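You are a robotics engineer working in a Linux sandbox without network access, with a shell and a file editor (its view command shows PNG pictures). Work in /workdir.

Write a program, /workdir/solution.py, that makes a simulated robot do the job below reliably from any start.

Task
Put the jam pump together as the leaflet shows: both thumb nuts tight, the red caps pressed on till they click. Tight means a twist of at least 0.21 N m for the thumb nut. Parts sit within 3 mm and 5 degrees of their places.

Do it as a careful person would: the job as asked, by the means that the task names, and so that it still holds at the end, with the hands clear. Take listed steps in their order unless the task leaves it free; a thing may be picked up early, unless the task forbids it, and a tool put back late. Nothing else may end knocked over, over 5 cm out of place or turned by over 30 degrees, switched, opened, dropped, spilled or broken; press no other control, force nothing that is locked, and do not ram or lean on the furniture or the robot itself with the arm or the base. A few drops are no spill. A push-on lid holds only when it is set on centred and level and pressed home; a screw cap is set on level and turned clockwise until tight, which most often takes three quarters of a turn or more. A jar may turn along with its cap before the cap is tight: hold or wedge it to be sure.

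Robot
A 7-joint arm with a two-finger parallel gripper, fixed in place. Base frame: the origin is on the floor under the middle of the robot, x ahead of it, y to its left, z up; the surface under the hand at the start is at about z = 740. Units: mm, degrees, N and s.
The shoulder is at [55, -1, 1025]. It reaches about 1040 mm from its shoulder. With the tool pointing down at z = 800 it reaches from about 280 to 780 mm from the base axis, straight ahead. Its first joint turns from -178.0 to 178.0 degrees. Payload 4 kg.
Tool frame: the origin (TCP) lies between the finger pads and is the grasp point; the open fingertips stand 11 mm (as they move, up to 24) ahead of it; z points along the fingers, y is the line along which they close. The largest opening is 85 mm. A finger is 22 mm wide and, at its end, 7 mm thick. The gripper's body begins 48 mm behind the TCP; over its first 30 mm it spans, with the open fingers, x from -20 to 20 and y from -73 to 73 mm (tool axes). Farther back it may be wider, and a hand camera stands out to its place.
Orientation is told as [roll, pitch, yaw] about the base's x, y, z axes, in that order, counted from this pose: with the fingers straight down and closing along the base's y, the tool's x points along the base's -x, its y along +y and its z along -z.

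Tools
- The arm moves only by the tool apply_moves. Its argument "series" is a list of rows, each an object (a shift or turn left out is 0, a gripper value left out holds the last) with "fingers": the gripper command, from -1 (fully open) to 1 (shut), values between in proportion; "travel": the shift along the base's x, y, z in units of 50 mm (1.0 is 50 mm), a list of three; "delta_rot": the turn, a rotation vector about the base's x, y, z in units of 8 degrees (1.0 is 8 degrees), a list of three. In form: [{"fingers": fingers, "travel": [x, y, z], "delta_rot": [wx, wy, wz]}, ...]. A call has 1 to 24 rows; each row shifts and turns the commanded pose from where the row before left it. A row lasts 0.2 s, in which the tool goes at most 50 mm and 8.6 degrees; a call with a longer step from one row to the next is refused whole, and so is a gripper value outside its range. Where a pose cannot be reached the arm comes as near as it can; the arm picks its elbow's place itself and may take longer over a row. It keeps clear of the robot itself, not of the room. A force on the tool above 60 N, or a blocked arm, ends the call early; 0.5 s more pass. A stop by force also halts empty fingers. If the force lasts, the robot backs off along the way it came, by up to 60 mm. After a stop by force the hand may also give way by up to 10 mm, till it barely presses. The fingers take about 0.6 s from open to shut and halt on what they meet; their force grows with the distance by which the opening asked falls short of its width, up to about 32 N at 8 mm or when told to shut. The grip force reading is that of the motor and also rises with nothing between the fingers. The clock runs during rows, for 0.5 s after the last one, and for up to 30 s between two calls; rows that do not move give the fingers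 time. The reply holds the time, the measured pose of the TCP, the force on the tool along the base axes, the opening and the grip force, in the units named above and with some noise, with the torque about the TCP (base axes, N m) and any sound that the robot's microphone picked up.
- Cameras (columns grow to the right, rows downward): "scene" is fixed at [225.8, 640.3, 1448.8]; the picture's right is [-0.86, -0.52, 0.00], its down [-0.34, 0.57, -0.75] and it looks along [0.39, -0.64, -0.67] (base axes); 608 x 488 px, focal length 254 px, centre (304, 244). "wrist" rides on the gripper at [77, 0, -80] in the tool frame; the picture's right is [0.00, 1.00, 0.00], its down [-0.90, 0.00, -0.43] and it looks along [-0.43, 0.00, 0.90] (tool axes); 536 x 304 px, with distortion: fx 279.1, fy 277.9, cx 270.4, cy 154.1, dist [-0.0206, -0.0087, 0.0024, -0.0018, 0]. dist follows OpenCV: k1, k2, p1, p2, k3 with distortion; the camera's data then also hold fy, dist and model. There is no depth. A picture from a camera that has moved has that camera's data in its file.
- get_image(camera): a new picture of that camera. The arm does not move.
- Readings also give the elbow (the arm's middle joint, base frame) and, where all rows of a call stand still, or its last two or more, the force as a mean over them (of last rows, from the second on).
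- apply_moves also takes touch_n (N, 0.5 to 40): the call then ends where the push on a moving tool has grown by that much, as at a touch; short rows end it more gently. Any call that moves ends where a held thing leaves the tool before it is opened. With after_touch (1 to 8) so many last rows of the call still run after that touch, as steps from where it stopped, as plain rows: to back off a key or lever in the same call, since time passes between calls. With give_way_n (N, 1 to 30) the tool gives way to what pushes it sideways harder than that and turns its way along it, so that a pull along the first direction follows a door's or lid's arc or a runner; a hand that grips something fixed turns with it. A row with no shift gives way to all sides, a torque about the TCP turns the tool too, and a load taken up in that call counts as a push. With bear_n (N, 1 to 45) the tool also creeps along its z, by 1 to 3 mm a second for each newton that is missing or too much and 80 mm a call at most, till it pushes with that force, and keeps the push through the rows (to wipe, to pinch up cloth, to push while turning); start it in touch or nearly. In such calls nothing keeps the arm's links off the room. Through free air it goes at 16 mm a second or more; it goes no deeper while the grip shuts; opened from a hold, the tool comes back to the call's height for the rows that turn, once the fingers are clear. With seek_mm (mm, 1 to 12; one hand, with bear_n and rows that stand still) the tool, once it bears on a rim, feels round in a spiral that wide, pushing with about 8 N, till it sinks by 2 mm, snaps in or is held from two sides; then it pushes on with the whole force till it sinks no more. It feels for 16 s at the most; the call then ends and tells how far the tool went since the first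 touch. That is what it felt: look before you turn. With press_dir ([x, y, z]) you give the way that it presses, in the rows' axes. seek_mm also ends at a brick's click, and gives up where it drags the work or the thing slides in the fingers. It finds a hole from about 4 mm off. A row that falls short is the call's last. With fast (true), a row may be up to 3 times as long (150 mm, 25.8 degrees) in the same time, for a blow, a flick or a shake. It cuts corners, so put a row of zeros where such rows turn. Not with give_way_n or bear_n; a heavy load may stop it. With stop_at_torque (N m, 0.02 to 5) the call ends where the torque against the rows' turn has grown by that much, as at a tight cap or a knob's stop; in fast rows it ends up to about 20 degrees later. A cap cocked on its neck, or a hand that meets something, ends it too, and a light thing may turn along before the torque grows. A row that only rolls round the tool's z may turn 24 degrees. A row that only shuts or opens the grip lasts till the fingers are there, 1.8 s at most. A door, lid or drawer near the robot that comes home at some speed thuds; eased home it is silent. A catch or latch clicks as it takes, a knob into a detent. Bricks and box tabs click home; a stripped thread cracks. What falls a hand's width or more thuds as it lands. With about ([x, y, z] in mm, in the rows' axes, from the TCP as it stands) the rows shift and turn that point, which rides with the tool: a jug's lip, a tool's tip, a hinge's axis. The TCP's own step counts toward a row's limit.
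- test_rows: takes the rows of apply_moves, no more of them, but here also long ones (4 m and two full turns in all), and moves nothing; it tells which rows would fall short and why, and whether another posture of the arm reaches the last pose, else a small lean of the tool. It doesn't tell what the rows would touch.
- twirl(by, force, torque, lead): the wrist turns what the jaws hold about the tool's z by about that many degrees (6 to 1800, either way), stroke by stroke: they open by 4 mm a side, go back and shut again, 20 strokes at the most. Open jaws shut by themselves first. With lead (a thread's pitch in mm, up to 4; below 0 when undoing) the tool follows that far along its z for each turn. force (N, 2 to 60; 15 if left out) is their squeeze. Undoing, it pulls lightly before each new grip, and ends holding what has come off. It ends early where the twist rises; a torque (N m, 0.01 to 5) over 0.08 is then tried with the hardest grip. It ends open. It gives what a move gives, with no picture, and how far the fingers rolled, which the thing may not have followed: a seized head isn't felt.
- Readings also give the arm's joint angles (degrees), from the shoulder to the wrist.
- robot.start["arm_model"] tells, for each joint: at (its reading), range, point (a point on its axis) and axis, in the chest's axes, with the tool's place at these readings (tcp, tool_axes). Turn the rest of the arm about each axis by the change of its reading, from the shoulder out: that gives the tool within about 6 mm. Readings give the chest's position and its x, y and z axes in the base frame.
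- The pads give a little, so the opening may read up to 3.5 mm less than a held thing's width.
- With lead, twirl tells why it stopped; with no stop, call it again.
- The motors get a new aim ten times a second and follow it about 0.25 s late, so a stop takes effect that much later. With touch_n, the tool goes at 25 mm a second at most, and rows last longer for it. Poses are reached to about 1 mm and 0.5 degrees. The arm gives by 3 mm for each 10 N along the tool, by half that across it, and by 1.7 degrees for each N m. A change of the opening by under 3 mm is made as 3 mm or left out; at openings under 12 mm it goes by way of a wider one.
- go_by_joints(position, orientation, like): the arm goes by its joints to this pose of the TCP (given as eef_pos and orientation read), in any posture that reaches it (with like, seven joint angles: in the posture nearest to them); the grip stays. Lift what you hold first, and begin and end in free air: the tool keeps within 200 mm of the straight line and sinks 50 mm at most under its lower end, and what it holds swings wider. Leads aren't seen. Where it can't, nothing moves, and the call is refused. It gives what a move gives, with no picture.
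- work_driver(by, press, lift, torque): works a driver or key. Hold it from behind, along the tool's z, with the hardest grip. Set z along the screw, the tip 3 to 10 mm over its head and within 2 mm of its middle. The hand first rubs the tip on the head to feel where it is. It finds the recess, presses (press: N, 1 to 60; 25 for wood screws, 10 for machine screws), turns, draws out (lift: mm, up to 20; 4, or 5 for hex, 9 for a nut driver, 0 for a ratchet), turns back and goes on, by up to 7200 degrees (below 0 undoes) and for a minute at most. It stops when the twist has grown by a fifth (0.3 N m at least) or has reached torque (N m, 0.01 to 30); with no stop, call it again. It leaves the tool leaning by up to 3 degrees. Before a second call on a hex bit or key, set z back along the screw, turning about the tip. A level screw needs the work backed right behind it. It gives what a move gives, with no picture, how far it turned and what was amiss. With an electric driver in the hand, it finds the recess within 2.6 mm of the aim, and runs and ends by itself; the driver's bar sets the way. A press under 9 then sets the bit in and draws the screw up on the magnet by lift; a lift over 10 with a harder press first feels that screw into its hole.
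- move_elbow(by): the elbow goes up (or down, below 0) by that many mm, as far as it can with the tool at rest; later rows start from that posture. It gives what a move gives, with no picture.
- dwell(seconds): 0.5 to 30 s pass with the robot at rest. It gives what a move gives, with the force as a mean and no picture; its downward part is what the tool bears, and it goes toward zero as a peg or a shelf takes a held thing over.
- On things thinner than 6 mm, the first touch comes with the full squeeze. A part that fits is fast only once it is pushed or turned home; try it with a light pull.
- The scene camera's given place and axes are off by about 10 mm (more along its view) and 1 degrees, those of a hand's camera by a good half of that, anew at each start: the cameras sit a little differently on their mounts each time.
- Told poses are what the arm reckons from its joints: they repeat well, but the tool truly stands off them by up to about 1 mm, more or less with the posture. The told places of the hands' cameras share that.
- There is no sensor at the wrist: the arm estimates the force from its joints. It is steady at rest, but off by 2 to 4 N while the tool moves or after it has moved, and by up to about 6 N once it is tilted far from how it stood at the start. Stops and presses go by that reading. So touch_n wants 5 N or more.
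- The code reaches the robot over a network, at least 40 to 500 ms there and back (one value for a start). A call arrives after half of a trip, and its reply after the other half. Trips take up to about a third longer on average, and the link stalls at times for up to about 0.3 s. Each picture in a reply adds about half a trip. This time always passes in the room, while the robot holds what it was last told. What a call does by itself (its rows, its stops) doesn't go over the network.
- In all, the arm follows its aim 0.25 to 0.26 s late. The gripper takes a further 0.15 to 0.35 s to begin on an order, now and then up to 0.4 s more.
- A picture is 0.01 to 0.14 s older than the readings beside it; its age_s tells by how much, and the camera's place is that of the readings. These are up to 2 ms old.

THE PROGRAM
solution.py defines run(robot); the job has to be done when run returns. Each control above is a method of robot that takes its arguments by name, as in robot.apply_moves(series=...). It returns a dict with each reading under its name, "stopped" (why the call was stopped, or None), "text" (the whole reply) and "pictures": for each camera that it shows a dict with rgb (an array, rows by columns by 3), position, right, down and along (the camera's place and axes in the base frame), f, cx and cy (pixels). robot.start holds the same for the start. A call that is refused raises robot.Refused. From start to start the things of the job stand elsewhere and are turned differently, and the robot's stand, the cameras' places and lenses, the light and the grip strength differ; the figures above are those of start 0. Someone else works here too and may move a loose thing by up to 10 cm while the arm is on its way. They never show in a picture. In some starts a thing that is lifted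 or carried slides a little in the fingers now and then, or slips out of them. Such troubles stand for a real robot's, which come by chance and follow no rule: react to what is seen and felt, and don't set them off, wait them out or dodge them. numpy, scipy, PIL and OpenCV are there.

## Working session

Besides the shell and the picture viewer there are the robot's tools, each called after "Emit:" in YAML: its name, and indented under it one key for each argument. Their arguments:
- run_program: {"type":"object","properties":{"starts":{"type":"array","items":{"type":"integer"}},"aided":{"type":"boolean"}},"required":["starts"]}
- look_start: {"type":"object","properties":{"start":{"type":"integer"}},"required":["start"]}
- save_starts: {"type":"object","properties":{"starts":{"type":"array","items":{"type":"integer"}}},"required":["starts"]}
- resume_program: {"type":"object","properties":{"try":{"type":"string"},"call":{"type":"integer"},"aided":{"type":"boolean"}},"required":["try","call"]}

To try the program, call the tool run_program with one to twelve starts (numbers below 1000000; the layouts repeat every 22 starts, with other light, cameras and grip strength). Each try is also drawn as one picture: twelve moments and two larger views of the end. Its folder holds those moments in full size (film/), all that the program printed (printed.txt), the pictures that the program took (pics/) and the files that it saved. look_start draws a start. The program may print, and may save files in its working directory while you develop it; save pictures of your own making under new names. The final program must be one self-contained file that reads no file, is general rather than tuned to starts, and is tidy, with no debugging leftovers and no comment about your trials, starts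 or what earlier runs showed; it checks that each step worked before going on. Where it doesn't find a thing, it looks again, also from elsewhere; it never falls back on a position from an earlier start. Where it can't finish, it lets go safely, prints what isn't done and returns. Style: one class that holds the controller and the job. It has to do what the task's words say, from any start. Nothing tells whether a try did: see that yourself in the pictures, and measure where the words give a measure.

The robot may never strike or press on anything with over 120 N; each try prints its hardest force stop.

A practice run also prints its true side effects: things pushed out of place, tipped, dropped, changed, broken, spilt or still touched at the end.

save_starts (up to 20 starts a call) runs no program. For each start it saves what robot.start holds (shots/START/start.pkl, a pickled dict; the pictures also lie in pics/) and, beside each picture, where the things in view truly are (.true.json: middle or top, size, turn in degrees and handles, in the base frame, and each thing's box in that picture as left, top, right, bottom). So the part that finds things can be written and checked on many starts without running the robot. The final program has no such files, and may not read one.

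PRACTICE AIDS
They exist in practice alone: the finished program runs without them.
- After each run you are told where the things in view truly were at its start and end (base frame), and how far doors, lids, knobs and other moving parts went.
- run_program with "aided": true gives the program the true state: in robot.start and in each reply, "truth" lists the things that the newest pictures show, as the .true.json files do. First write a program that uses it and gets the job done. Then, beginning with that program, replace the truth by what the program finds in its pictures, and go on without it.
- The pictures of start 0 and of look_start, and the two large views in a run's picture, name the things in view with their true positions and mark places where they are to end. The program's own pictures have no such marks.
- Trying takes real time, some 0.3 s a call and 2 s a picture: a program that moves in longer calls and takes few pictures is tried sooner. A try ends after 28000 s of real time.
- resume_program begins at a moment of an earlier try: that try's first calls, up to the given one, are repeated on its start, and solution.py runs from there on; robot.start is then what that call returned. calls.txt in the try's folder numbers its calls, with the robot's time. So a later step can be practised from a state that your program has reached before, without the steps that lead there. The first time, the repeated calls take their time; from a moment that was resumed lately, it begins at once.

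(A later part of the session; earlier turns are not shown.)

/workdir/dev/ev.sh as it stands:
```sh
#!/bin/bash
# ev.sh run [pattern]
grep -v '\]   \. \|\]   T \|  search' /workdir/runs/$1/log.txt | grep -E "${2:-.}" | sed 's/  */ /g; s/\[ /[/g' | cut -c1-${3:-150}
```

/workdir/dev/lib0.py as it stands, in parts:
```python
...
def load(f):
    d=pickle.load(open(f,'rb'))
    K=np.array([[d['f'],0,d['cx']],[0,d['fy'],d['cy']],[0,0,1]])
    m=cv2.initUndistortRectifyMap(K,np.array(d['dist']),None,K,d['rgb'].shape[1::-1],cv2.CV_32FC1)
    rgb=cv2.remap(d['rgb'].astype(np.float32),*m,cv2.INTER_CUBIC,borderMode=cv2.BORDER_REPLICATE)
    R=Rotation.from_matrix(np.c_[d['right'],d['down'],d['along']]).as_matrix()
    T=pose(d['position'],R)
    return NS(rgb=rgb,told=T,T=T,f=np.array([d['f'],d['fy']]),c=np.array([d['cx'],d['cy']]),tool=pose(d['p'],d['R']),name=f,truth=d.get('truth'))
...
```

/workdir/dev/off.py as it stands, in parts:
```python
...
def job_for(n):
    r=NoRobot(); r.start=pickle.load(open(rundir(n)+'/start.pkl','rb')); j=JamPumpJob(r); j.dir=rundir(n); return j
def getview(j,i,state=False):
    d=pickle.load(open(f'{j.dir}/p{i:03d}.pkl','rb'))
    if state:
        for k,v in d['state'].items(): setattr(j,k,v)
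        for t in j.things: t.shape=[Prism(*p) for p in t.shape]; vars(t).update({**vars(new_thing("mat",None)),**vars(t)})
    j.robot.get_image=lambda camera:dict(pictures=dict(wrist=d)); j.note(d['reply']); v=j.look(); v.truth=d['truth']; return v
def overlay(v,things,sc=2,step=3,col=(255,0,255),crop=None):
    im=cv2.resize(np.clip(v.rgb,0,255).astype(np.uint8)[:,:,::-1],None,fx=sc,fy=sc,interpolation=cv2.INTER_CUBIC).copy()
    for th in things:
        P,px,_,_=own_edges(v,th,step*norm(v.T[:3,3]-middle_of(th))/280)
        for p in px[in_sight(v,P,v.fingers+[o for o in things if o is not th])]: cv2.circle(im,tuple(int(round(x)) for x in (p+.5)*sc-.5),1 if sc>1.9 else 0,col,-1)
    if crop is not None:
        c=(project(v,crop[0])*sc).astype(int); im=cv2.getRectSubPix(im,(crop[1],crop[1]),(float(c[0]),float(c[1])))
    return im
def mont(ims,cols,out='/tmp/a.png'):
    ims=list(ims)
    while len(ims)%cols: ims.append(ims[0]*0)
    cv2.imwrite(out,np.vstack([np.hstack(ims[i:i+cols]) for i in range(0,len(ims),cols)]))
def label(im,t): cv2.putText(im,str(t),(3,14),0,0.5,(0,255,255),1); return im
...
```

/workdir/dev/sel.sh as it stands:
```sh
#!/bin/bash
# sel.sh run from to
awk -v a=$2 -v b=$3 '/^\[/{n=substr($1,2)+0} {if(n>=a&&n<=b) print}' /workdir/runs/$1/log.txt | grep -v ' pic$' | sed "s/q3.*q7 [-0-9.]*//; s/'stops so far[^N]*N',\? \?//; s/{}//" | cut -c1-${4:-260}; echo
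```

```bash
cd /workdir; cat /tmp/cov1.txt; dev/ev.sh 016_start4 . 170 | head -120
```

```text
  70  3  4  3  4  4  4  5 10  #  #  2  1
  60  4  4  4  4  4  4  7 14  #  5  3  3
  50  7  7  7  7  7  7  8  X  X  8  9  4
  38  X  X  X  X  X  X  X  X  X  X  #  4
   0  #  #  #  #  #  #  #  #  #  # 10  4
 -38  #  #  X  X  X  #  #  X  X 11  #  6
 -50 11 15  X  X  X 10 14 15  7  5  5  6
 -56  8  4 14 15 16 11  4  4  4  4  4  4
 -62  8  4  7  8  8  7  4  4  4  4  3  4
 -70  5  4  4  4  4  5  3  4  3  3  2  3
[22 46s p9] LEFT 7.4 of 14.0
[23 47s p9] FEEL -0.0
[27 72s p11] INSPECT True yoke ba [711.24 -268.22 748.93] ax3.8 h0.0 q0.33f ERR [0.24 -0.22 -1.07] tilt 4 yaw 0.0
[31 108s p13] INSPECT True cylinde [542.81 191.54 776.57] ax34.3 h-89.8 q0.22f ERR [0.81 0.54 -1.43] tilt 35 yaw -115.0
[31 108s p13] SURVEY table 739.5636457596839 mount [2.28 -9.36 -1.47]
[31 108s p13] PLAN thumb nut 0s cost 0.8 grip [-0. 0. 29.06] pitch 0 drop 0 span 29 q [17. 35. 0. 122. -0. 23. 43.]
[31 108s p13] PLAN rod cap 0s cost 1.2 grip [-0. 0. 29.43] pitch 0 drop 0 span 18 q [-10. 50. -0. 84. -0. 46. -65.]
[33 115s p13] ATTEMPT seat plate
[37 122s p15] INSPECT True seat pl [619.46 69.01 758.56] ax0.0 h-88.2 q0.75L ERR [0.46 0.01 -0.44] tilt 0 yaw -88.0
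[37 122s p15] PLAN seat plate 0s cost 4.1 grip [-0.87 0. 22.5 ] pitch 10 drop 3 span 52 q [1. 51. 0. 81. -13. 49. 99.]
[39 130s p16] SEEN [-0.5 0.5 0. ] ERR [0.46 0.01 -0.44] tilt 0 yaw -88.0
[43 135s p17] GRIP 0 d [0.19 -0.02 0.03] rot [-0. 0. -0.] q [0.29] ERR [0.24 0.22 -0.43] tilt 0 yaw -88.0
[46 140s p18] GRIP 3 d [0.13 0.03 0.02] rot [0. -0.1 0. ] q [0.32] ERR [0.14 0.24 -0.13] tilt 0 yaw -90.0
[52 147s p18] LEFT 77.8 of 95.0
[53 149s p18] LEFT 77.8 of 77.8
[56 151s p19] GRIP 3 d [0.04 -0.01 -0.05] rot [-0. 0.04 0. ] q [0.29] ERR [0.03 -0.13 0.12] tilt 0 yaw -90.0
[59 155s p19] LEFT 77.2 of 95.0
[60 157s p19] LEFT 77.3 of 77.2
[63 159s p20] GRIP 3 d [0.02 -0.01 -0. ] rot [0. -0.05 -0. ] q [0.29] ERR [0.17 0.93 -0.56] tilt 0 yaw -90.0
[68 165s p20] LEFT 85.1 of 95.0
[71 168s p21] GRIP 3 d [0.35 0.03 -0.23] rot [-0. 4.12 -0. ] q [0.29] ERR [0.09 0.24 0.1 ] tilt 4 yaw -90.0
[75 176s p21] LEFT 3.6 of 95.0
[76 176s p21] LEFT 2.9 of 3.6
[79 180s p22] GRIP 3 d [0.25 -0.1 -0.24] rot [-0. 3.26 -0. ] q [0.28] ERR [0.08 0.74 0.16] tilt 3 yaw -90.0
[82 184s p22] LEFT 93.0 of 95.0
[85 186s p23] GRIP 3 d [-0.06 -0. 0.04] rot [-0. -0.06 -0. ] q [0.3] ERR [0.15 0.83 -0.38] tilt 0 yaw -90.0
[89 191s p23] LEFT 77.0 of 95.0
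[90 192s p23] LEFT 77.0 of 77.0
[93 195s p24] GRIP 3 d [-0.02 -0.01 -0.02] rot [0. 0.12 0. ] q [0.29] ERR [-0.65 0.6 -0.46] tilt 0 yaw -90.0
[97 200s p24] LEFT 76.6 of 95.0
[98 202s p24] LEFT 76.6 of 76.6
[99 203s p24] TROUBLE the part does not go in
[101 207s p25] GRIP 3 d [-0.13 -0.1 -0.4 ] rot [0. 0.19 -0. ] q [0.3] ERR [-0.1 -0.11 -0.17] tilt 0 yaw -149.0
[105 212s p25] ATTEMPT seat plate
[110 221s p27] INSPECT True seat pl [314.84 -340.11 744.56] ax0.0 h30.9 q0.80L ERR [-0.16 -0.11 -0.44] tilt 0 yaw -149.0
[110 221s p27] PLAN seat plate 0s cost 7.2 grip [-0.87 0. 25.5 ] pitch 10 drop 1 span 52 q [-61. 40. -0. 111. -20. 30. 109.]
[112 231s p28] SEEN [0. -0.5 0. ] ERR [-0.16 -0.11 -0.44] tilt 0 yaw -149.0
[116 236s p29] GRIP 0 d [-0.24 -0.06 -0.04] rot [-0. -0. 0.] q [0.33] ERR [-0.05 0.27 -0.43] tilt 0 yaw -149.0
[119 243s p30] GRIP 3 d [0.14 0.05 0. ] rot [-0. -0.05 -0. ] q [0.37] ERR [-0.18 0.49 -0.42] tilt 0 yaw -90.0
[122 250s p30] LEFT 2.4 of 97.0
[123 251s p30] LEFT 2.3 of 2.4
[126 254s p31] GRIP 3 d [0.28 -0.08 -0.11] rot [0. 1.76 -0. ] q [0.33] ERR [-0.04 -0.14 0.15] tilt 2 yaw -90.0
[129 258s p31] LEFT 78.7 of 97.0
[130 260s p31] LEFT 78.7 of 78.7
[133 262s p32] GRIP 3 d [0.03 -0. -0.03] rot [-0. -0.08 -0. ] q [0.32] ERR [-0.22 0.47 -0.72] tilt 0 yaw -90.0
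[136 267s p32] LEFT 78.0 of 97.0
[137 270s p32] LEFT 2.2 of 78.0
[140 274s p33] GRIP 3 d [0.14 -0. -0.04] rot [0. 1.13 -0. ] q [0.32] ERR [-0.02 0.6 -0.16] tilt 1 yaw -90.0
[144 279s p33] LEFT 78.9 of 97.0
[145 281s p33] LEFT 78.9 of 78.9
[148 283s p34] GRIP 3 d [-0.06 -0.01 -0.02] rot [0. -0.23 -0. ] q [0.35] ERR [0.27 0.39 0.2 ] tilt 0 yaw -90.0
[154 290s p34] LEFT 95.5 of 97.0
[157 292s p35] GRIP 3 d [0.01 -0.01 -0.04] rot [0. 0.03 0. ] q [0.33] ERR [0.05 0.29 -0.36] tilt 0 yaw -90.0
[161 296s p35] LEFT 95.1 of 97.0
[164 298s p36] GRIP 3 d [0.01 0.01 -0.02] rot [0. 0.04 0. ] q [0.36] ERR [-0.54 0.09 0.06] tilt 0 yaw -90.0
[170 306s p36] LEFT 78.8 of 97.0
[171 307s p36] LEFT 78.8 of 78.8
[172 308s p36] TROUBLE the part does not go in
[174 313s p37] GRIP 3 d [-0.18 -0.09 -0.04] rot [-0. -0.03 -0. ] q [0.31] ERR [0.88 0.07 0.27] tilt 0 yaw -149.0
[178 318s p37] ATTEMPT seat plate
[182 326s p39] INSPECT True seat pl [315.07 -340.22 744.56] ax0.0 h30.9 q0.79L ERR [0.07 0.78 -0.44] tilt 0 yaw -149.0
[182 326s p39] PLAN seat plate 0s cost 7.5 grip [20. 0. 24.08] pitch 0 drop 1 span 52 q [-56. 40. -0. 111. 0. 29. 87.]
[184 335s p40] SEEN [0. -0.5 0. ] ERR [0.07 0.78 -0.44] tilt 0 yaw -149.0
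[189 341s p41] GRIP 0 d [-0.22 -0.14 -0. ] rot [0. -0. 0.] q [0.34] ERR [0.07 0.39 -0.41] tilt 0 yaw -149.0
[192 348s p42] GRIP 3 d [0.06 0.03 0.13] rot [0. -0.09 0. ] q [0.3] ERR [0. 0.93 -0.17] tilt 0 yaw -90.0
[196 356s p42] LEFT 1.8 of 97.0
[201 363s p44] CHECK seat pl [525.02 50.41 790.56] ax0.0 h-90.0 q0.75L [-0.28 0.26 0. ] ERR [0.02 0.41 -3.44] tilt 2 yaw -90.0
[201 363s p44] TROUBLE the part is not seen in its place
[201 363s p44] ATTEMPT seat plate
[205 369s p46] INSPECT True seat pl [525.32 50.13 793.25] ax3.0 h-89.7 q0.71f ERR [0.32 0.13 -0.75] tilt 2 yaw -90.0
[205 369s p46] PLAN seat plate 0s cost 5.5 grip [-0.87 0. 24. ] pitch 10 drop 1 span 52 q [-2. 37. -0. 104. -19. 39. 108.]
[207 375s p47] SEEN [0. -0.5 0. ] ERR [0.32 0.13 -0.75] tilt 2 yaw -90.0
[213 383s p48] GRIP 0 d [-0.39 0.06 -0.08] rot [-0. 0.05 -0. ] q [0.32] ERR [0.23 -0.25 -0.75] tilt 2 yaw -90.0
[216 386s p49] GRIP 3 d [0.25 -0.02 -0.68] rot [-0. -0.58 0. ] q [0.26] ERR [-0.09 0.33 0.33] tilt 3 yaw -90.0
[220 394s p49] LEFT 3.5 of 97.0
[221 395s p49] LEFT 3.5 of 3.5
[224 399s p50] GRIP 3 d [0.22 -0.15 0.01] rot [-0. 1.1 -0. ] q [0.26] ERR [-0.62 -0.01 -0.21] tilt 3 yaw -90.0
[229 405s p50] LEFT 79.8 of 97.0
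[230 406s p50] LEFT 79.8 of 79.8
[233 409s p51] GRIP 3 d [0. -0.01 -0.06] rot [0. -0.26 -0. ] q [0.26] ERR [0.27 -0.02 -0.42] tilt 3 yaw -90.0
[239 418s p51] LEFT 3.7 of 97.0
[245 426s p53] CHECK seat pl [525.42 51.01 790.56] ax0.0 h-90.0 q0.82L [-0.87 0.66 0. ] ERR [-0.58 0.01 -0.44] tilt 0 yaw -90.0
[245 426s p53] ATTEMPT check valve
[249 435s p55] INSPECT True check v [351.3 338.37 753.41] ax0.0 h-0.0 q0.37L ERR [0.3 0.37 -0.59] tilt 0 yaw -102.0
[249 435s p55] PLAN check valve 1s cost 4.1 grip [-0. 0. 42.85] pitch 0 drop 10.5 span 23 q [49. 39. 0. 106. -0. 35. 71.]
[251 439s p56] SEEN [0. 0. 0.] ERR [0.3 0.37 -0.59] tilt 0 yaw -102.0
[255 444s p57] GRIP 0 d [0.27 -0.05 -0. ] rot [-0. 0. -0.] q [0.07] ERR [-0.5 -0.17 -0.59] tilt 1 yaw -102.0
[258 450s p58] GRIP 3 d [0. -0.11 0.09] rot [-0. 0.01 0. ] q [-0.31] ERR [-0.31 0.16 0.22] tilt 0 yaw -133.0
[268 464s p60] CHECK check v [525.6 100.6 783.41] ax0.0 h-90.0 q0.28L [-0.47 0.87 0. ] ERR [0.6 0.6 -0.59] tilt 0 yaw -133.0
[268 464s p60] ATTEMPT check valve
[272 473s p62] INSPECT True check v [698.86 306.49 753.41] ax0.0 h-0.0 q0.17L ERR [-0.14 0.49 -0.59] tilt 0 yaw -4.0
[272 473s p62] PLAN check valve 1s cost 4.7 grip [-0. 0. 42.85] pitch 0 drop 10.5 span 23 q [26. 72. 0. 29. 0. 79. -86.]
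[274 478s p63] SEEN [0. 0. 0.] ERR [-0.14 0.49 -0.59] tilt 0 yaw -4.0
[279 485s p64] GRIP 0 d [0.12 0.05 0. ] rot [0. 0. -0.] q [0.07] ERR [0.14 0.46 -0.59] tilt 1 yaw -3.0
[282 491s p65] GRIP 3 d [-0.85 0.01 -0.81] rot [-0. -1.88 0. ] q [-0.11] ERR [-0.26 0.9 0.42] tilt 1 yaw -18.0
[291 502s p67] CHECK check v [524.34 49.99 783.41] ax0.0 h-90.0 q0.33L [0.15 -0.42 0. ] ERR [-0.66 -0.01 -0.59] tilt 0 yaw -16.0
[291 502s p67] ATTEMPT check valve
[295 512s p69] INSPECT True check v [787.85 326.45 753.41] ax0.0 h-0.0 q0.39L ERR [-0.15 0.45 -0.59] tilt 0 yaw 110.0
[295 512s p69] PLAN check valve 2s cost 7.1 grip [-13.47 0. 43.53] pitch 20 drop 10.5 span 23 q [21. 70. 0. 36. -10. 55. 28.]
[297 518s p70] SEEN [0.5 0. 0. ] ERR [-0.15 0.45 -0.59] tilt 0 yaw 110.0
[301 522s p71] GRIP 0 d [0.45 0. 0.16] rot [-0. 0. -0.] q [0.06] ERR [-0.1 0.1 -0.59] tilt 1 yaw 110.0
[304 529s p72] GRIP 3 d [-0.06 -0.1 0.09] rot [-0. -0.03 0. ] q [0.03] ERR [0.78 -0.83 0. ] tilt 1 yaw 20.0
[312 539s p74] CHECK check v [524.73 -0.89 783.41] ax0.0 h-90.0 q0.34L [1.03 -0.07 0. ] ERR [-0.27 -0.89 -0.59] tilt 0 yaw 19.0
[312 539s p74] ATTEMPT cylinder
[316 548s p76] INSPECT False cylinde [542.81 191.54 776.57] ax34.3 h-89.8 q0.22f ERR [-1.19 -9.46 1.57] tilt 50 yaw -113.0
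[326 572s p81] INSPECT False cylinde [655.41 311.48 845.44] ax90.0 h170.8 q0.27L ERR [-46.59 82.48 70.44] tilt 0 yaw 151.0
[340 600s p88] INSPECT False cylinde [494.57 368.45 803.17] ax96.9 h-6.6 q0.33f ERR [-49.43 167.45 28.17] tilt 50 yaw -113.0
[345 614s p90] INSPECT False cylinde [614.85 -321.18 757.32] ax95.4 h-100.2 q0.09f ERR [70.85 -522.18 -17.68] tilt 50 yaw -113.0
[379 683s p107] INSPECT False cylinde [796.62 -51.66 853.61] ax84.5 h0.3 q0.17f ERR [94.62 -280.66 78.61] tilt 0 yaw 151.0
[383 694s p109] INSPECT True cylinde [543.62 201.49 775.38] ax49.4 h-89.9 q0.20f ERR [-0.38 0.49 0.38] tilt 50 yaw -113.0
[383 694s p109] PLAN cylinder 1s cost 2.8 grip [33.42 0. 50.81] pitch -40 drop 1 span 36 q [11. 54. 0. 72. -17. 70. 65.]
[385 700s p110] SEEN [1. -0.5 0. ] ERR [-0.38 0.49 0.38] tilt 50 yaw -113.0
[390 706s p111] GRIP 0 d [-0.84 0.12 1.12] rot [0. -1.88 0. ] q [-0.] ERR [0.49 0.12 0.02] tilt 50 yaw -113.0
[393 714s p112] GRIP 3 d [0.61 -0.3 0.53] rot [-0. 0.23 -0. ] q [0.18] ERR [-0.05 0.1 -0.99] tilt 3 yaw 165.0
[400 723s p114] CHECK cylinde [525.61 99.31 820.06] ax0.0 h-90.0 q0.26L [0.82 0.88 0. ] ERR [-0.39 0.31 -0.94] tilt 0 yaw 165.0
[402 730s p114] ATTEMPT cylinder
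[406 738s p116] INSPECT True cylinde [701.52 229.56 773.31] ax0.7 h0.0 q0.42f ERR [-0.48 0.56 -1.69] tilt 0 yaw 151.0
[406 738s p116] PLAN cylinder 0s cost 0.3 grip [-0. 0. 73.98] pitch 0 drop 1 span 36 q [20. 64. 0. 42. 1. 74. 40.]
[408 743s p117] SEEN [0.5 -0.5 0. ] ERR [-0.48 0.56 -1.69] tilt 0 yaw 151.0
[412 748s p118] GRIP 0 d [-0.36 0.01 0. ] rot [-0. 0.05 -0. ] q [0.22] ERR [-0.48 -0.84 -1.69] tilt 0 yaw 151.0
```

```bash
cd /workdir; grep '  T ' runs/016_start4/log.txt | head -4; dev/sel.sh 016_start4 44 78 200; python3 - <<'EOF'
import pickle
for i in (18,19,20,21,30,31,32,42):
    d=pickle.load(open(f'/workdir/runs/016_start4/p{i:03d}.pkl','rb')) if 0 else None
EOF
```

```text
[31 108s p13]   T seat pl [619.27  69.28 758.56] ax0.0 h-88.2 q0.00L
[31 108s p13]   T body [524.76  50.14 809.56] ax0.0 h-90.0 q0.49L
[31 108s p13]   T rack [564.79 300.7  751.56] ax0.0 h-90.0 q1.49L
[31 108s p13]   T mat [ 590.3  -205.98  742.56] ax0.0 h-96.5 q0.62L
[44 137s p17]   . apply 3 {'touch_n': 20} [619.3, 65.7, 800.3] [0.2, 10.1, -88.1] F [ 0.7  0.7 -0.2] T [-0.07, 0.29, -0.03] gap 52.0 33.4  
[45 140s p17]   . apply 9  [525.1, 46.8, 914.6] [0.1, 10.1, -89.7] F [2.8 1.3 2. ] T [-0.04, 0.69, 0.08] gap 52.0 32.7  
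[46 140s p18] GRIP 3 d [0.13 0.03 0.02] rot [ 0.  -0.1  0. ] q [0.32]  ERR [ 0.14  0.24 -0.13] tilt 0 yaw -90.0
[47 142s p18]   . apply 1  [525.2, 47.0, 904.8] [0.1, 10.1, -89.7] F [2.3 0.5 1.2] T [0.15, 0.36, -0.03] gap 52.0 32.4  
[48 142s p18]   . apply 1  [525.1, 47.1, 905.3] [0.1, 10.0, -90.2] F [ 1.1  2.2 -0.1] T [-0.11, 0.18, -0.08] gap 52.0 33.1  
[49 143s p18]   . apply 1  [524.0, 47.1, 904.8] [0.1, 10.0, -90.2] F [-0.1  0.9  0.4] T [0.11, 0.0, -0.07] gap 52.0 32.7  
[50 144s p18]   . apply 1  [525.2, 46.0, 904.5] [0.1, 10.1, -89.7] F [1.2 1.3 0. ] T [-0.01, 0.18, 0.03] gap 52.0 32.7  
[51 146s p18]   . apply 10 {'touch_n': 8.0} [525.3, 45.9, 887.3] [0.1, 10.0, -89.7] F [0.  0.  3.2] T [-0.04, 0.02, 0.04] gap 52.0 32.6  {'stopped in row 3': "TOUCH"}
[52 147s p18]   . apply 8 {'touch_n': 8.0} [525.2, 45.9, 887.3] [0.1, 10.0, -89.7] F [ 0.3 -0.4  3.4] T [0.02, 0.08, 0.02] gap 52.0 31.8  {'stopped in row 1': "TOUCH"}
[52 147s p18] LEFT 77.8 of 95.0
[53 149s p18]   . apply 8 {'touch_n': 16} [525.2, 46.0, 887.3] [0.1, 10.1, -89.7] F [ 0.6 -0.6  1.8] T [0.2, 0.15, -0.02] gap 52.0 32.2  {'stopped in row 2': "TOUCH"}
[53 149s p18] LEFT 77.8 of 77.8
[54 150s p18]   . apply 2  [524.9, 45.8, 906.0] [0.1, 10.0, -89.7] F [ 0.4  0.4 -2.6] T [-0.05, 0.16, -0.18] gap 52.0 32.7  
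[55 151s p18]   . apply 2  [525.0, 46.4, 914.8] [0.1, 10.1, -89.7] F [ 0.8  1.  -1.6] T [-0.09, 0.27, -0.15] gap 52.0 33.1  
[56 151s p19] GRIP 3 d [ 0.04 -0.01 -0.05] rot [-0.    0.04  0.  ] q [0.29]  ERR [ 0.03 -0.13  0.12] tilt 0 yaw -90.0
[57 152s p19]   . apply 1  [524.9, 45.5, 905.0] [0.1, 10.1, -89.7] F [-0.6  0.2  1.4] T [-0.05, 0.04, -0.24] gap 52.0 32.4  
[58 154s p19]   . apply 10 {'touch_n': 8.0} [525.5, 45.9, 887.3] [0.0, 10.2, -90.1] F [1.4 1.1 3.8] T [0.16, 0.42, -0.03] gap 52.0 32.0  {'stopped in row 3': "TOUCH"}
[59 155s p19]   . apply 8 {'touch_n': 8.0} [525.2, 45.9, 887.2] [0.2, 10.2, -90.0] F [1.  0.  3.3] T [0.14, 0.46, -0.05] gap 52.0 32.5  {'stopped in row 2': "TOUCH"}
[59 155s p19] LEFT 77.2 of 95.0
[60 157s p19]   . apply 8 {'touch_n': 16} [525.4, 45.9, 887.3] [0.2, 10.1, -90.0] F [1.2 0.2 0.7] T [0.15, 0.32, -0.04] gap 52.0 32.8  {'stopped in row 2': "TOUCH"}
[60 157s p19] LEFT 77.3 of 77.2
[61 158s p19]   . apply 2  [524.5, 44.5, 905.2] [0.2, 10.1, -90.1] F [ 3.   1.4 -0.3] T [-0.13, 0.69, -0.17] gap 52.0 32.5  
[62 159s p19]   . apply 2  [525.1, 46.4, 915.1] [0.2, 10.2, -90.0] F [ 0.7 -0.1 -3.3] T [0.08, 0.38, -0.22] gap 52.0 32.2  
[63 159s p20] GRIP 3 d [ 0.02 -0.01 -0.  ] rot [ 0.   -0.05 -0.  ] q [0.29]  ERR [ 0.17  0.93 -0.56] tilt 0 yaw -90.0
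[64 161s p20]   . apply 1  [526.1, 47.9, 904.6] [0.2, 10.2, -90.0] F [ 0.8 -0.2  1.4] T [-0.03, 0.28, -0.01] gap 52.0 32.6  
[65 161s p20]   . apply 1  [526.2, 47.8, 905.2] [0.2, 10.2, -90.0] F [ 0.4 -0.5  2. ] T [0.02, 0.21, 0.0] gap 52.0 32.7  
[66 163s p20]   . apply 10 {'touch_n': 8.0} [526.4, 47.4, 899.3] [0.2, 10.4, -90.2] F [ 1.1  0.7 -0.8] T [0.0, 0.16, -0.04] gap 52.0 32.7  {'stopped in row 2': "TOUCH"}
[67 164s p20]   . apply 9 {'touch_n': 8.0} [526.5, 47.1, 896.1] [0.1, 10.5, -90.2] F [ 1.1  0.3 -0.3] T [0.2, 0.29, -0.08] gap 52.0 32.3  {'stopped in row 2': "TOUCH"}
[68 165s p20]   . apply 9 {'touch_n': 8.0} [526.4, 47.1, 895.3] [0.2, 10.6, -90.2] F [ 2.  -0.4  3. ] T [0.16, 0.36, 0.08] gap 52.0 32.8  {'stopped in row 2': "TOUCH"}
[68 165s p20] LEFT 85.1 of 95.0
[69 166s p20]   . apply 1  [525.6, 47.2, 905.5] [0.2, 10.1, -89.8] F [ 2.5 -0.8  0.4] T [0.29, 0.41, 0.03] gap 52.0 32.4  
[70 168s p20]   . apply 2  [525.0, 46.8, 915.5] [0.3, 10.1, -89.7] F [ 1.2 -1.1 -0.7] T [0.26, 0.34, 0.02] gap 52.0 33.0  
[71 168s p21] GRIP 3 d [ 0.35  0.03 -0.23] rot [-0.    4.12 -0.  ] q [0.29]  ERR [0.09 0.24 0.1 ] tilt 4 yaw -90.0
[72 169s p21]   . apply 1  [522.8, 47.8, 905.5] [0.2, 6.2, -89.8] F [ 2.5 -1.   1.3] T [0.08, 0.48, 0.11] gap 52.0 32.5  
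[73 170s p21]   . apply 1  [522.9, 48.3, 904.5] [0.2, 6.2, -89.8] F [ 4.4 -2.2  0. ] T [0.29, 0.74, 0.15] gap 52.0 32.8  
[74 172s p21]   . apply 10 {'touch_n': 8.0} [524.4, 48.1, 884.2] [0.0, 6.3, -89.8] F [ 3.4 -0.7  1.6] T [0.09, 0.48, -0.08] gap 52.0 32.3  {'stopped in row 4': "TOUCH"}
[75 176s p21]   . apply 8 {'touch_n': 8.0} [524.0, 48.5, 813.1] [0.2, 5.4, -90.0] F [2.7 1.  6. ] T [-0.59, 0.21, -0.15] gap 52.0 32.8  
[75 176s p21] LEFT 3.6 of 95.0
[76 176s p21]   . apply 1 {'touch_n': 16} [523.9, 48.4, 812.4] [0.2, 5.5, -90.0] F [ 0.7  0.  12.4] T [-0.41, 0.27, -0.15] gap 52.0 32.2  
[76 176s p21] LEFT 2.9 of 3.6
[77 178s p21]   . apply 7  [523.4, 48.6, 905.0] [-0.2, 6.2, -89.7] F [ 3.8  0.7 -2.1] T [-0.04, 0.4, 0.06] gap 52.0 32.7  
[78 180s p21]   . apply 2  [525.2, 47.5, 915.5] [-0.2, 6.1, -89.9] F [ 3.1  0.7 -2.1] T [-0.04, 0.58, -0.08] gap 52.0 32.1  
```

```bash
cd /workdir; for r in 016_start2 016_start18 016_start21 014_start0 014_start2 014_start10 014_start18; do echo == $r; dev/ev.sh $r 'ATTEMPT|LEFT|TROUBLE|SCREW|FEEL|PRESS' 110 | sed 's/^\[\([0-9]*\) [0-9]*s p[0-9]*\]/\1/; s/ATTEMPT/\nA/; s/LEFT/L/' | tr '\n' ' ' | sed 's/ A /\n/g' | grep -E ' L |TROUBLE|SCREW' | cut -c1-900; done
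```

```text
== 016_start2
22 L 7.6 of 14.0 23 FEEL 0.43 23 
thumb nut 314 L 16.0 of 18.5 315 FEEL 7.5 349 SCREW 1930 False [('clamp', 861.0, -90.0, 0), ('thumb', 877.0, 126.0, 0)] 352 L 8.9 of 18.5 353 FEEL 1.2 355 
thumb nut 382 L 13.9 of 18.5 383 FEEL 7.5 416 SCREW 1930 False [('clamp', 861.0, -90.0, 0), ('thumb', 877.0, -136.0, 0)] 419 L 8.5 of 18.5 420 FEEL 0.9 430 SCREW 150 False [('clamp', 861.0, -90.0, 0), ('thumb', 877.0, -136.0, 0), ('thumb', 876.0, -21 439 SCREW 270 False [('clamp', 861.0, -90.0, 0), ('thumb', 876.0, -43.0, 0)] 470 SCREW 270 True [('clamp', 861.0, -90.0, 0), ('thumb', 876.0, -43.0, 0), ('thumb', 876.0, -168. 486 SCREW 270 True [('clamp', 861.0, -90.0, 0), ('thumb', 876.0, -44.0, 0)] 510 SCREW 270 True [('clamp', 861.0, -90.0, 0), ('thumb', 876.0, -44.0, 0), ('thumb', 876.0, -169 512 
rod cap 565 L 6.3 of 12.0 573 PRESS True 573 
rod cap 597 L 5.9 of 12.0 605 PRESS True 605 
rod cap 630 L 5.9 of 12.0 637 PRESS True 
== 016_start18
22 L 7.6 of 14.0 23 FEEL 0.46 31 
seat plate 48 L 76.7 of 95.0 49 L 76.9 of 76.7 58 L 76.4 of 95.0 59 L 75.6 of 76.4 66 L 76.8 of 95.0 67 L 76.0 of 76.8 74 L 92.9 of 95.0 82 L 77.0 of 95.0 83 L 76.7 of 77.0 90 L 93.1 of 95.0 99 L 76.0 of 95.0 100 L 75.4 of 76.0 101 TROUBLE the part does not go in 109 
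cylinder 244 L 6.8 of 15.0 251 L 8.3 of 15.0 262 
thumb nut 405 L 13.7 of 18.5 406 FEEL 7.4 445 SCREW 1901 False [('clamp', 861.0, -90.0, 0), ('thumb', 877.0, 43.0, 0)] 448 L 9.2 of 18.5 449 FEEL 0.8 451 
thumb nut 479 L 15.1 of 18.5 480 FEEL 7.5 514 SCREW 1930 False [('clamp', 861.0, -90.0, 0), ('thumb', 877.0, 43.0, 0), ('thumb', 877.0, 134. 517 L 8.4 of 18.5 518 FEEL 1.0 528 SCREW 150 False [('clamp', 861.0, -90.0, 0), ('thumb', 876.0, -107.0, 0), ('thumb', 877.0, 134 546 SCREW 270 False [('clamp', 861.0, -90.0, 0), ('thumb', 876.0, -107.0, 0), ('thumb', 876.0, -13 566 SCREW 270 True [('clamp', 861.0, -90.0, 0), ('thumb', 876.0, 117.0, 0), ('thumb', 876.0, -136 582 SCREW 270 True [('clamp', 861.0, -90.0, 0), ('thumb', 876.0, 117.0, 0)] 599 SCREW 270 True [('clamp', 861.0, -90.0, 0), ('thumb', 876.0, 114.0, 0), ('thumb', 876.0, -140 601 
rod cap 650 L 6.9 of 12.0 658 PRESS True 658 
rod cap 685 TROUBLE the part is no longer where it was 685 
rod cap 698 TROUBLE the part has shifted too far in the fingers 704 
rod cap 705 TROUBLE the arm stopped on its way: stopped in row 3: the arm was blocked; the commanded pose 705 
rod cap 732 L 7.0 of 12.0 740 PRESS True 740 
rod cap 770 L 7.5 of 12.0 777 PRESS True 
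== 016_start21
22 L 7.2 of 14.0 23 FEEL 0.02 27 
check valve 85 L 6.8 of 9.5 94 L 6.3 of 9.5 108 
piston 236 L 1.6 of 61.0 241 
piston 259 L 1.7 of 61.0 264 
clamp plate 308 L 8.8 of 58.0 309 L 8.7 of 8.8 319 L 8.5 of 58.0 320 L 8.5 of 8.5 329 L 3.8 of 58.0 330 L 3.7 of 3.8 338 L 22.9 of 58.0 339 L 7.5 of 22.9 340 TROUBLE the part slipped out of the fingers 340 
clamp plate 361 L 10.0 of 25.0 362 TROUBLE the part slipped out of the fingers 362 
clamp plate 382 L 10.5 of 25.0 383 TROUBLE the part slipped out of the fingers 383 
thumb nut 436 L 15.1 of 18.5 437 FEEL 7.4 476 SCREW 1901 False [('clamp', 861.0, -90.0, 0), ('thumb', 877.0, -24.0, 0)] 479 L 9.3 of 18.5 480 FEEL 0.7 482 
thumb nut 509 L 13.8 of 18.5 510 FEEL 7.4 545 SCREW 1901 False [('clamp', 861.0, -90.0, 0), ('thumb', 877.0, -24.0, 0)] 548 L 7.4 of 18.5 549 FEEL 0.7 559 SCREW 150 False [('clamp', 861.0, -90.0, 0), ('thumb', 876.0, -171.0, 0)] 568 SCREW 270 False [('clamp', 861.0, -90.0, 0), ('thumb', 876.0, -171.0, 0)] 586 SCREW 270 True [('clamp', 861.0, -90.0, 0), ('thumb', 876.0, 47.0, 0)] 605 SCREW 270 True [('clamp', 861.0, -90.0, 0), ('thumb', 876.0, 47.0, 0)] 621 SCREW 270 True [('clamp', 861.0, -90.0, 0), ('thumb', 876.0, 46.0, 0)] 623 
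rod cap 667 L 7.1 of 12.0 675 PRESS True 675 
rod cap 704 L 5.7 of 12.0 712 PRESS True 712 
rod cap 738 L 7.4 of 12.0 746 PRESS True 
== 014_start0
rod cap 400 L 5.8 of 11.0 408 L 5.6 of 11.0 423 L 6.3 of 12.0 428 
rod cap 466 L 6.1 of 12.0 475 
rod cap 498 L 5.7 of 12.0 
== 014_start2
seat plate 28 TROUBLE the part is no longer where it was 30 
seat plate 48 L 93.1 of 95.0 54 L 77.7 of 95.0 55 L 77.6 of 77.7 64 L 93.3 of 95.0 72 L 93.6 of 95.0 80 L 77.2 of 95.0 86 
check valve 102 TROUBLE the part is no longer where it was 104 
check valve 111 TROUBLE the part is no longer where it was 113 
check valve 120 TROUBLE the part is no longer where it was 120 
check valve 150 TROUBLE the part is no longer where it was 150 
check valve 158 TROUBLE the part is no longer where it was 158 
check valve 212 TROUBLE the part is no longer where it was 214 
check valve 221 TROUBLE the part is no longer where it was 221 
check valve 238 TROUBLE the part is no longer where it was 240 
check valve 247 TROUBLE the part is no longer where it was 247 
check valve 264 TROUBLE the part is no longer where it was 266 
check valve 273 TROUBLE the part is no longer where it was 275 
check valve 292 L 5.5 of 9.5 303 TROUBLE the part is not seen in its place 303 
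piston 404 TROUBLE the part is no longer where it was 404 
piston 440 TROUBLE the part is no longer where it was 440 
clamp plate 481 L 38.2 of 58.0 482 L 38.1 of 38.2 492 
thumb nut 498 TROUBLE the part is no longer where it was 498 
thumb nut 530 TROUBLE the arm stopped on its way: out of reach 532 
thumb nut 546 TROUBLE the part is not seen in its place 546 
thumb nut 596 TROUBLE the part is not seen in its place 596 
thumb nut 622 TROUBLE the part is not seen in its place 622 
thumb nut 636 TROUBLE the part is not seen in its place 636 
thumb nut 650 TROUBLE the part is not seen in its place 650 
thumb nut 664 TROUBLE the part is not seen in its place 664 
thumb nut 688 TROUBLE the part is not seen in its place 688 
yoke bar 724 TROUBLE the part is no longer where it was 724 
yoke bar 740 L 21.3 of 24.0 746 L 1.9 of 24.0 752 
rod cap 759 TROUBLE the part is no longer where it was 759 
rod cap 783 L 6.2 of 12.0 792 
rod cap 798 TROUBLE the part is no longer where it was 798 
rod cap 804 TROUBLE the part is no longer where it was 804 
rod cap 829 L 6.1 of 12.0 838 
rod cap 854 L 10.9 of 11.0 859 L 2.1 of 11.0 865 L 1.8 of 11.0 873 L 8.6 of 11.0 887 L 5.5 of 12.0 
== 014_start10
cylinder 125 TROUBLE the part slipped out of the fingers 125 
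piston 228 TROUBLE the part is no longer where it was 228 
clamp plate 293 L 32.8 of 58.0 299 
rod cap 433 TROUBLE the part cannot be gripped where it is 433 
rod cap 457 L 5.3 of 12.0 466 
rod cap 470 TROUBLE the part cannot be gripped where it is 470 
rod cap 474 TROUBLE the part cannot be gripped where it is 474 
rod cap 498 L 5.9 of 12.0 508 
rod cap 512 TROUBLE the part cannot be gripped where it is 512 
rod cap 516 TROUBLE the part cannot be gripped where it is 516 
rod cap 520 TROUBLE the part cannot be gripped where it is 520 
rod cap 524 TROUBLE the part cannot be gripped where it is 524 
rod cap 528 TROUBLE the part cannot be gripped where it is 528 
rod cap 532 TROUBLE the part cannot be gripped where it is 532 
rod cap 536 TROUBLE the part cannot be gripped where it is 536 
rod cap 540 TROUBLE the part cannot be gripped where it is 540 
rod cap 544 TROUBLE the part cannot be gripped where it is 544 
== 014_start18
cylinder 195 TROUBLE the part is no longer where it was 195 
clamp plate 288 TROUBLE the part cannot be gripped where it is 288 
thumb nut 343 TROUBLE the arm stopped on its way: out of reach 345 
thumb nut 359 TROUBLE the part is no longer where it was 359 
```

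```bash
cd /workdir; cat > /tmp/v.py <<'EOF'
exec(open('/workdir/dev/off.py').read())
j=job_for(sys.argv[1]); ims=[]
for i in eval(sys.argv[2]):
    v=getview(j,i,True); ims.append(label(overlay(v,j.things if len(sys.argv)>4 else [],float(sys.argv[3]) if len(sys.argv)>3 else 1.5),i))
mont(ims,2 if len(ims)>1 else 1)
EOF
python3 /tmp/v.py 016_start4 "[18,43,44,45]" 1.7; dev/sel.sh 016_start4 192 200 200;  dev/sel.sh 016_start4 233 242 200
```

```text
[192 348s p42] GRIP 3 d [0.06 0.03 0.13] rot [ 0.   -0.09  0.  ] q [0.3]  ERR [ 0.    0.93 -0.17] tilt 0 yaw -90.0
[193 349s p42]   . apply 1  [524.8, 31.3, 907.7] [0.0, -0.1, -90.2] F [2.6 1.2 0.6] T [-0.23, 0.7, 0.0] gap 52.0 33.0  
[194 350s p42]   . apply 1  [525.0, 31.4, 908.2] [0.0, -0.1, -90.2] F [2.9 1.3 0.5] T [-0.24, 0.71, -0.03] gap 52.0 32.8  
[195 355s p42]   . apply 10 {'touch_n': 8.0} [525.4, 30.7, 813.0] [0.0, 0.2, -90.2] F [ 2.7 -0.6  5.4] T [0.19, 0.44, -0.13] gap 52.0 32.9  {'stopped in row 10': "TOUCH"}
[196 356s p42]   . apply 1 {'touch_n': 8.0} [525.4, 30.7, 813.0] [0.1, 0.2, -90.2] F [ 2.  -0.3  6.1] T [-0.02, 0.48, -0.11] gap 52.0 32.7  
[196 356s p42] LEFT 1.8 of 97.0
[197 357s p42]   . apply 1  [525.3, 30.6, 811.0] [0.1, 0.2, -89.7] F [1.41 0.17 3.17] T [-0.12, 0.22, -0.16] gap 61.6 0.0  
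[198 359s p42]   . apply 2  [525.1, 30.5, 851.6] [0.1, 0.2, -89.7] F [1.6 1.3 0.3] T [-0.15, 0.25, -0.21] gap 61.6 0.1  
[200 363s p43]   . apply 17  [447.7, 4.9, 947.9] [-29.2, 15.5, 140.6] F [1.7 1.1 0.7] T [0.06, 0.16, -0.01] gap 61.6 0.0  

[233 409s p51] GRIP 3 d [ 0.   -0.01 -0.06] rot [ 0.   -0.26 -0.  ] q [0.26]  ERR [ 0.27 -0.02 -0.42] tilt 3 yaw -90.0
[234 410s p51]   . apply 1  [526.5, 48.7, 906.5] [-0.1, 9.5, -89.8] F [ 2.6 -2.   0.9] T [0.3, 0.36, -0.03] gap 52.4 32.7  
[235 411s p51]   . apply 1  [526.3, 47.3, 906.2] [-0.1, 9.5, -90.3] F [2.6 0.6 0. ] T [-0.11, 0.37, -0.02] gap 52.4 33.4  
[236 412s p51]   . apply 1  [526.5, 47.4, 907.3] [0.0, 9.5, -89.8] F [ 0.4  0.  -0.2] T [0.03, -0.01, -0.16] gap 52.4 33.2  
[237 413s p51]   . apply 1  [525.2, 47.5, 906.1] [0.0, 9.5, -89.8] F [ 1.4 -0.2  0.8] T [0.2, 0.08, -0.07] gap 52.4 32.3  
[238 414s p51]   . apply 10 {'touch_n': 8.0} [525.6, 47.8, 887.9] [-0.1, 9.4, -89.9] F [1.1 0.7 0.4] T [-0.09, 0.37, -0.03] gap 52.4 33.0  {'stopped in row 3': "TOUCH"}
[239 418s p51]   . apply 8 {'touch_n': 8.0} [525.2, 47.3, 812.8] [0.2, 10.1, -89.8] F [ 1.7 -1.3  4.3] T [0.46, 0.37, 0.22] gap 52.0 32.8  
[239 418s p51] LEFT 3.7 of 97.0
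[240 419s p51]   . apply 1 {'touch_n': 16} [525.6, 47.6, 809.5] [0.2, 9.0, -90.0] F [-1.7 -1.6  5.6] T [-0.1, 0.18, -0.37] gap 52.0 32.3  
[241 421s p51]   . apply 1  [525.5, 47.6, 809.6] [0.3, 9.2, -90.0] F [0.05 0.05 3.58] T [-0.02, 0.05, -0.04] gap 61.2 0.1  
[242 422s p51]   . apply 2  [525.7, 41.1, 845.9] [-0.1, 9.7, -90.0] F [0.5 0.8 0.1] T [0.01, 0.26, -0.05] gap 61.2 0.1  
```

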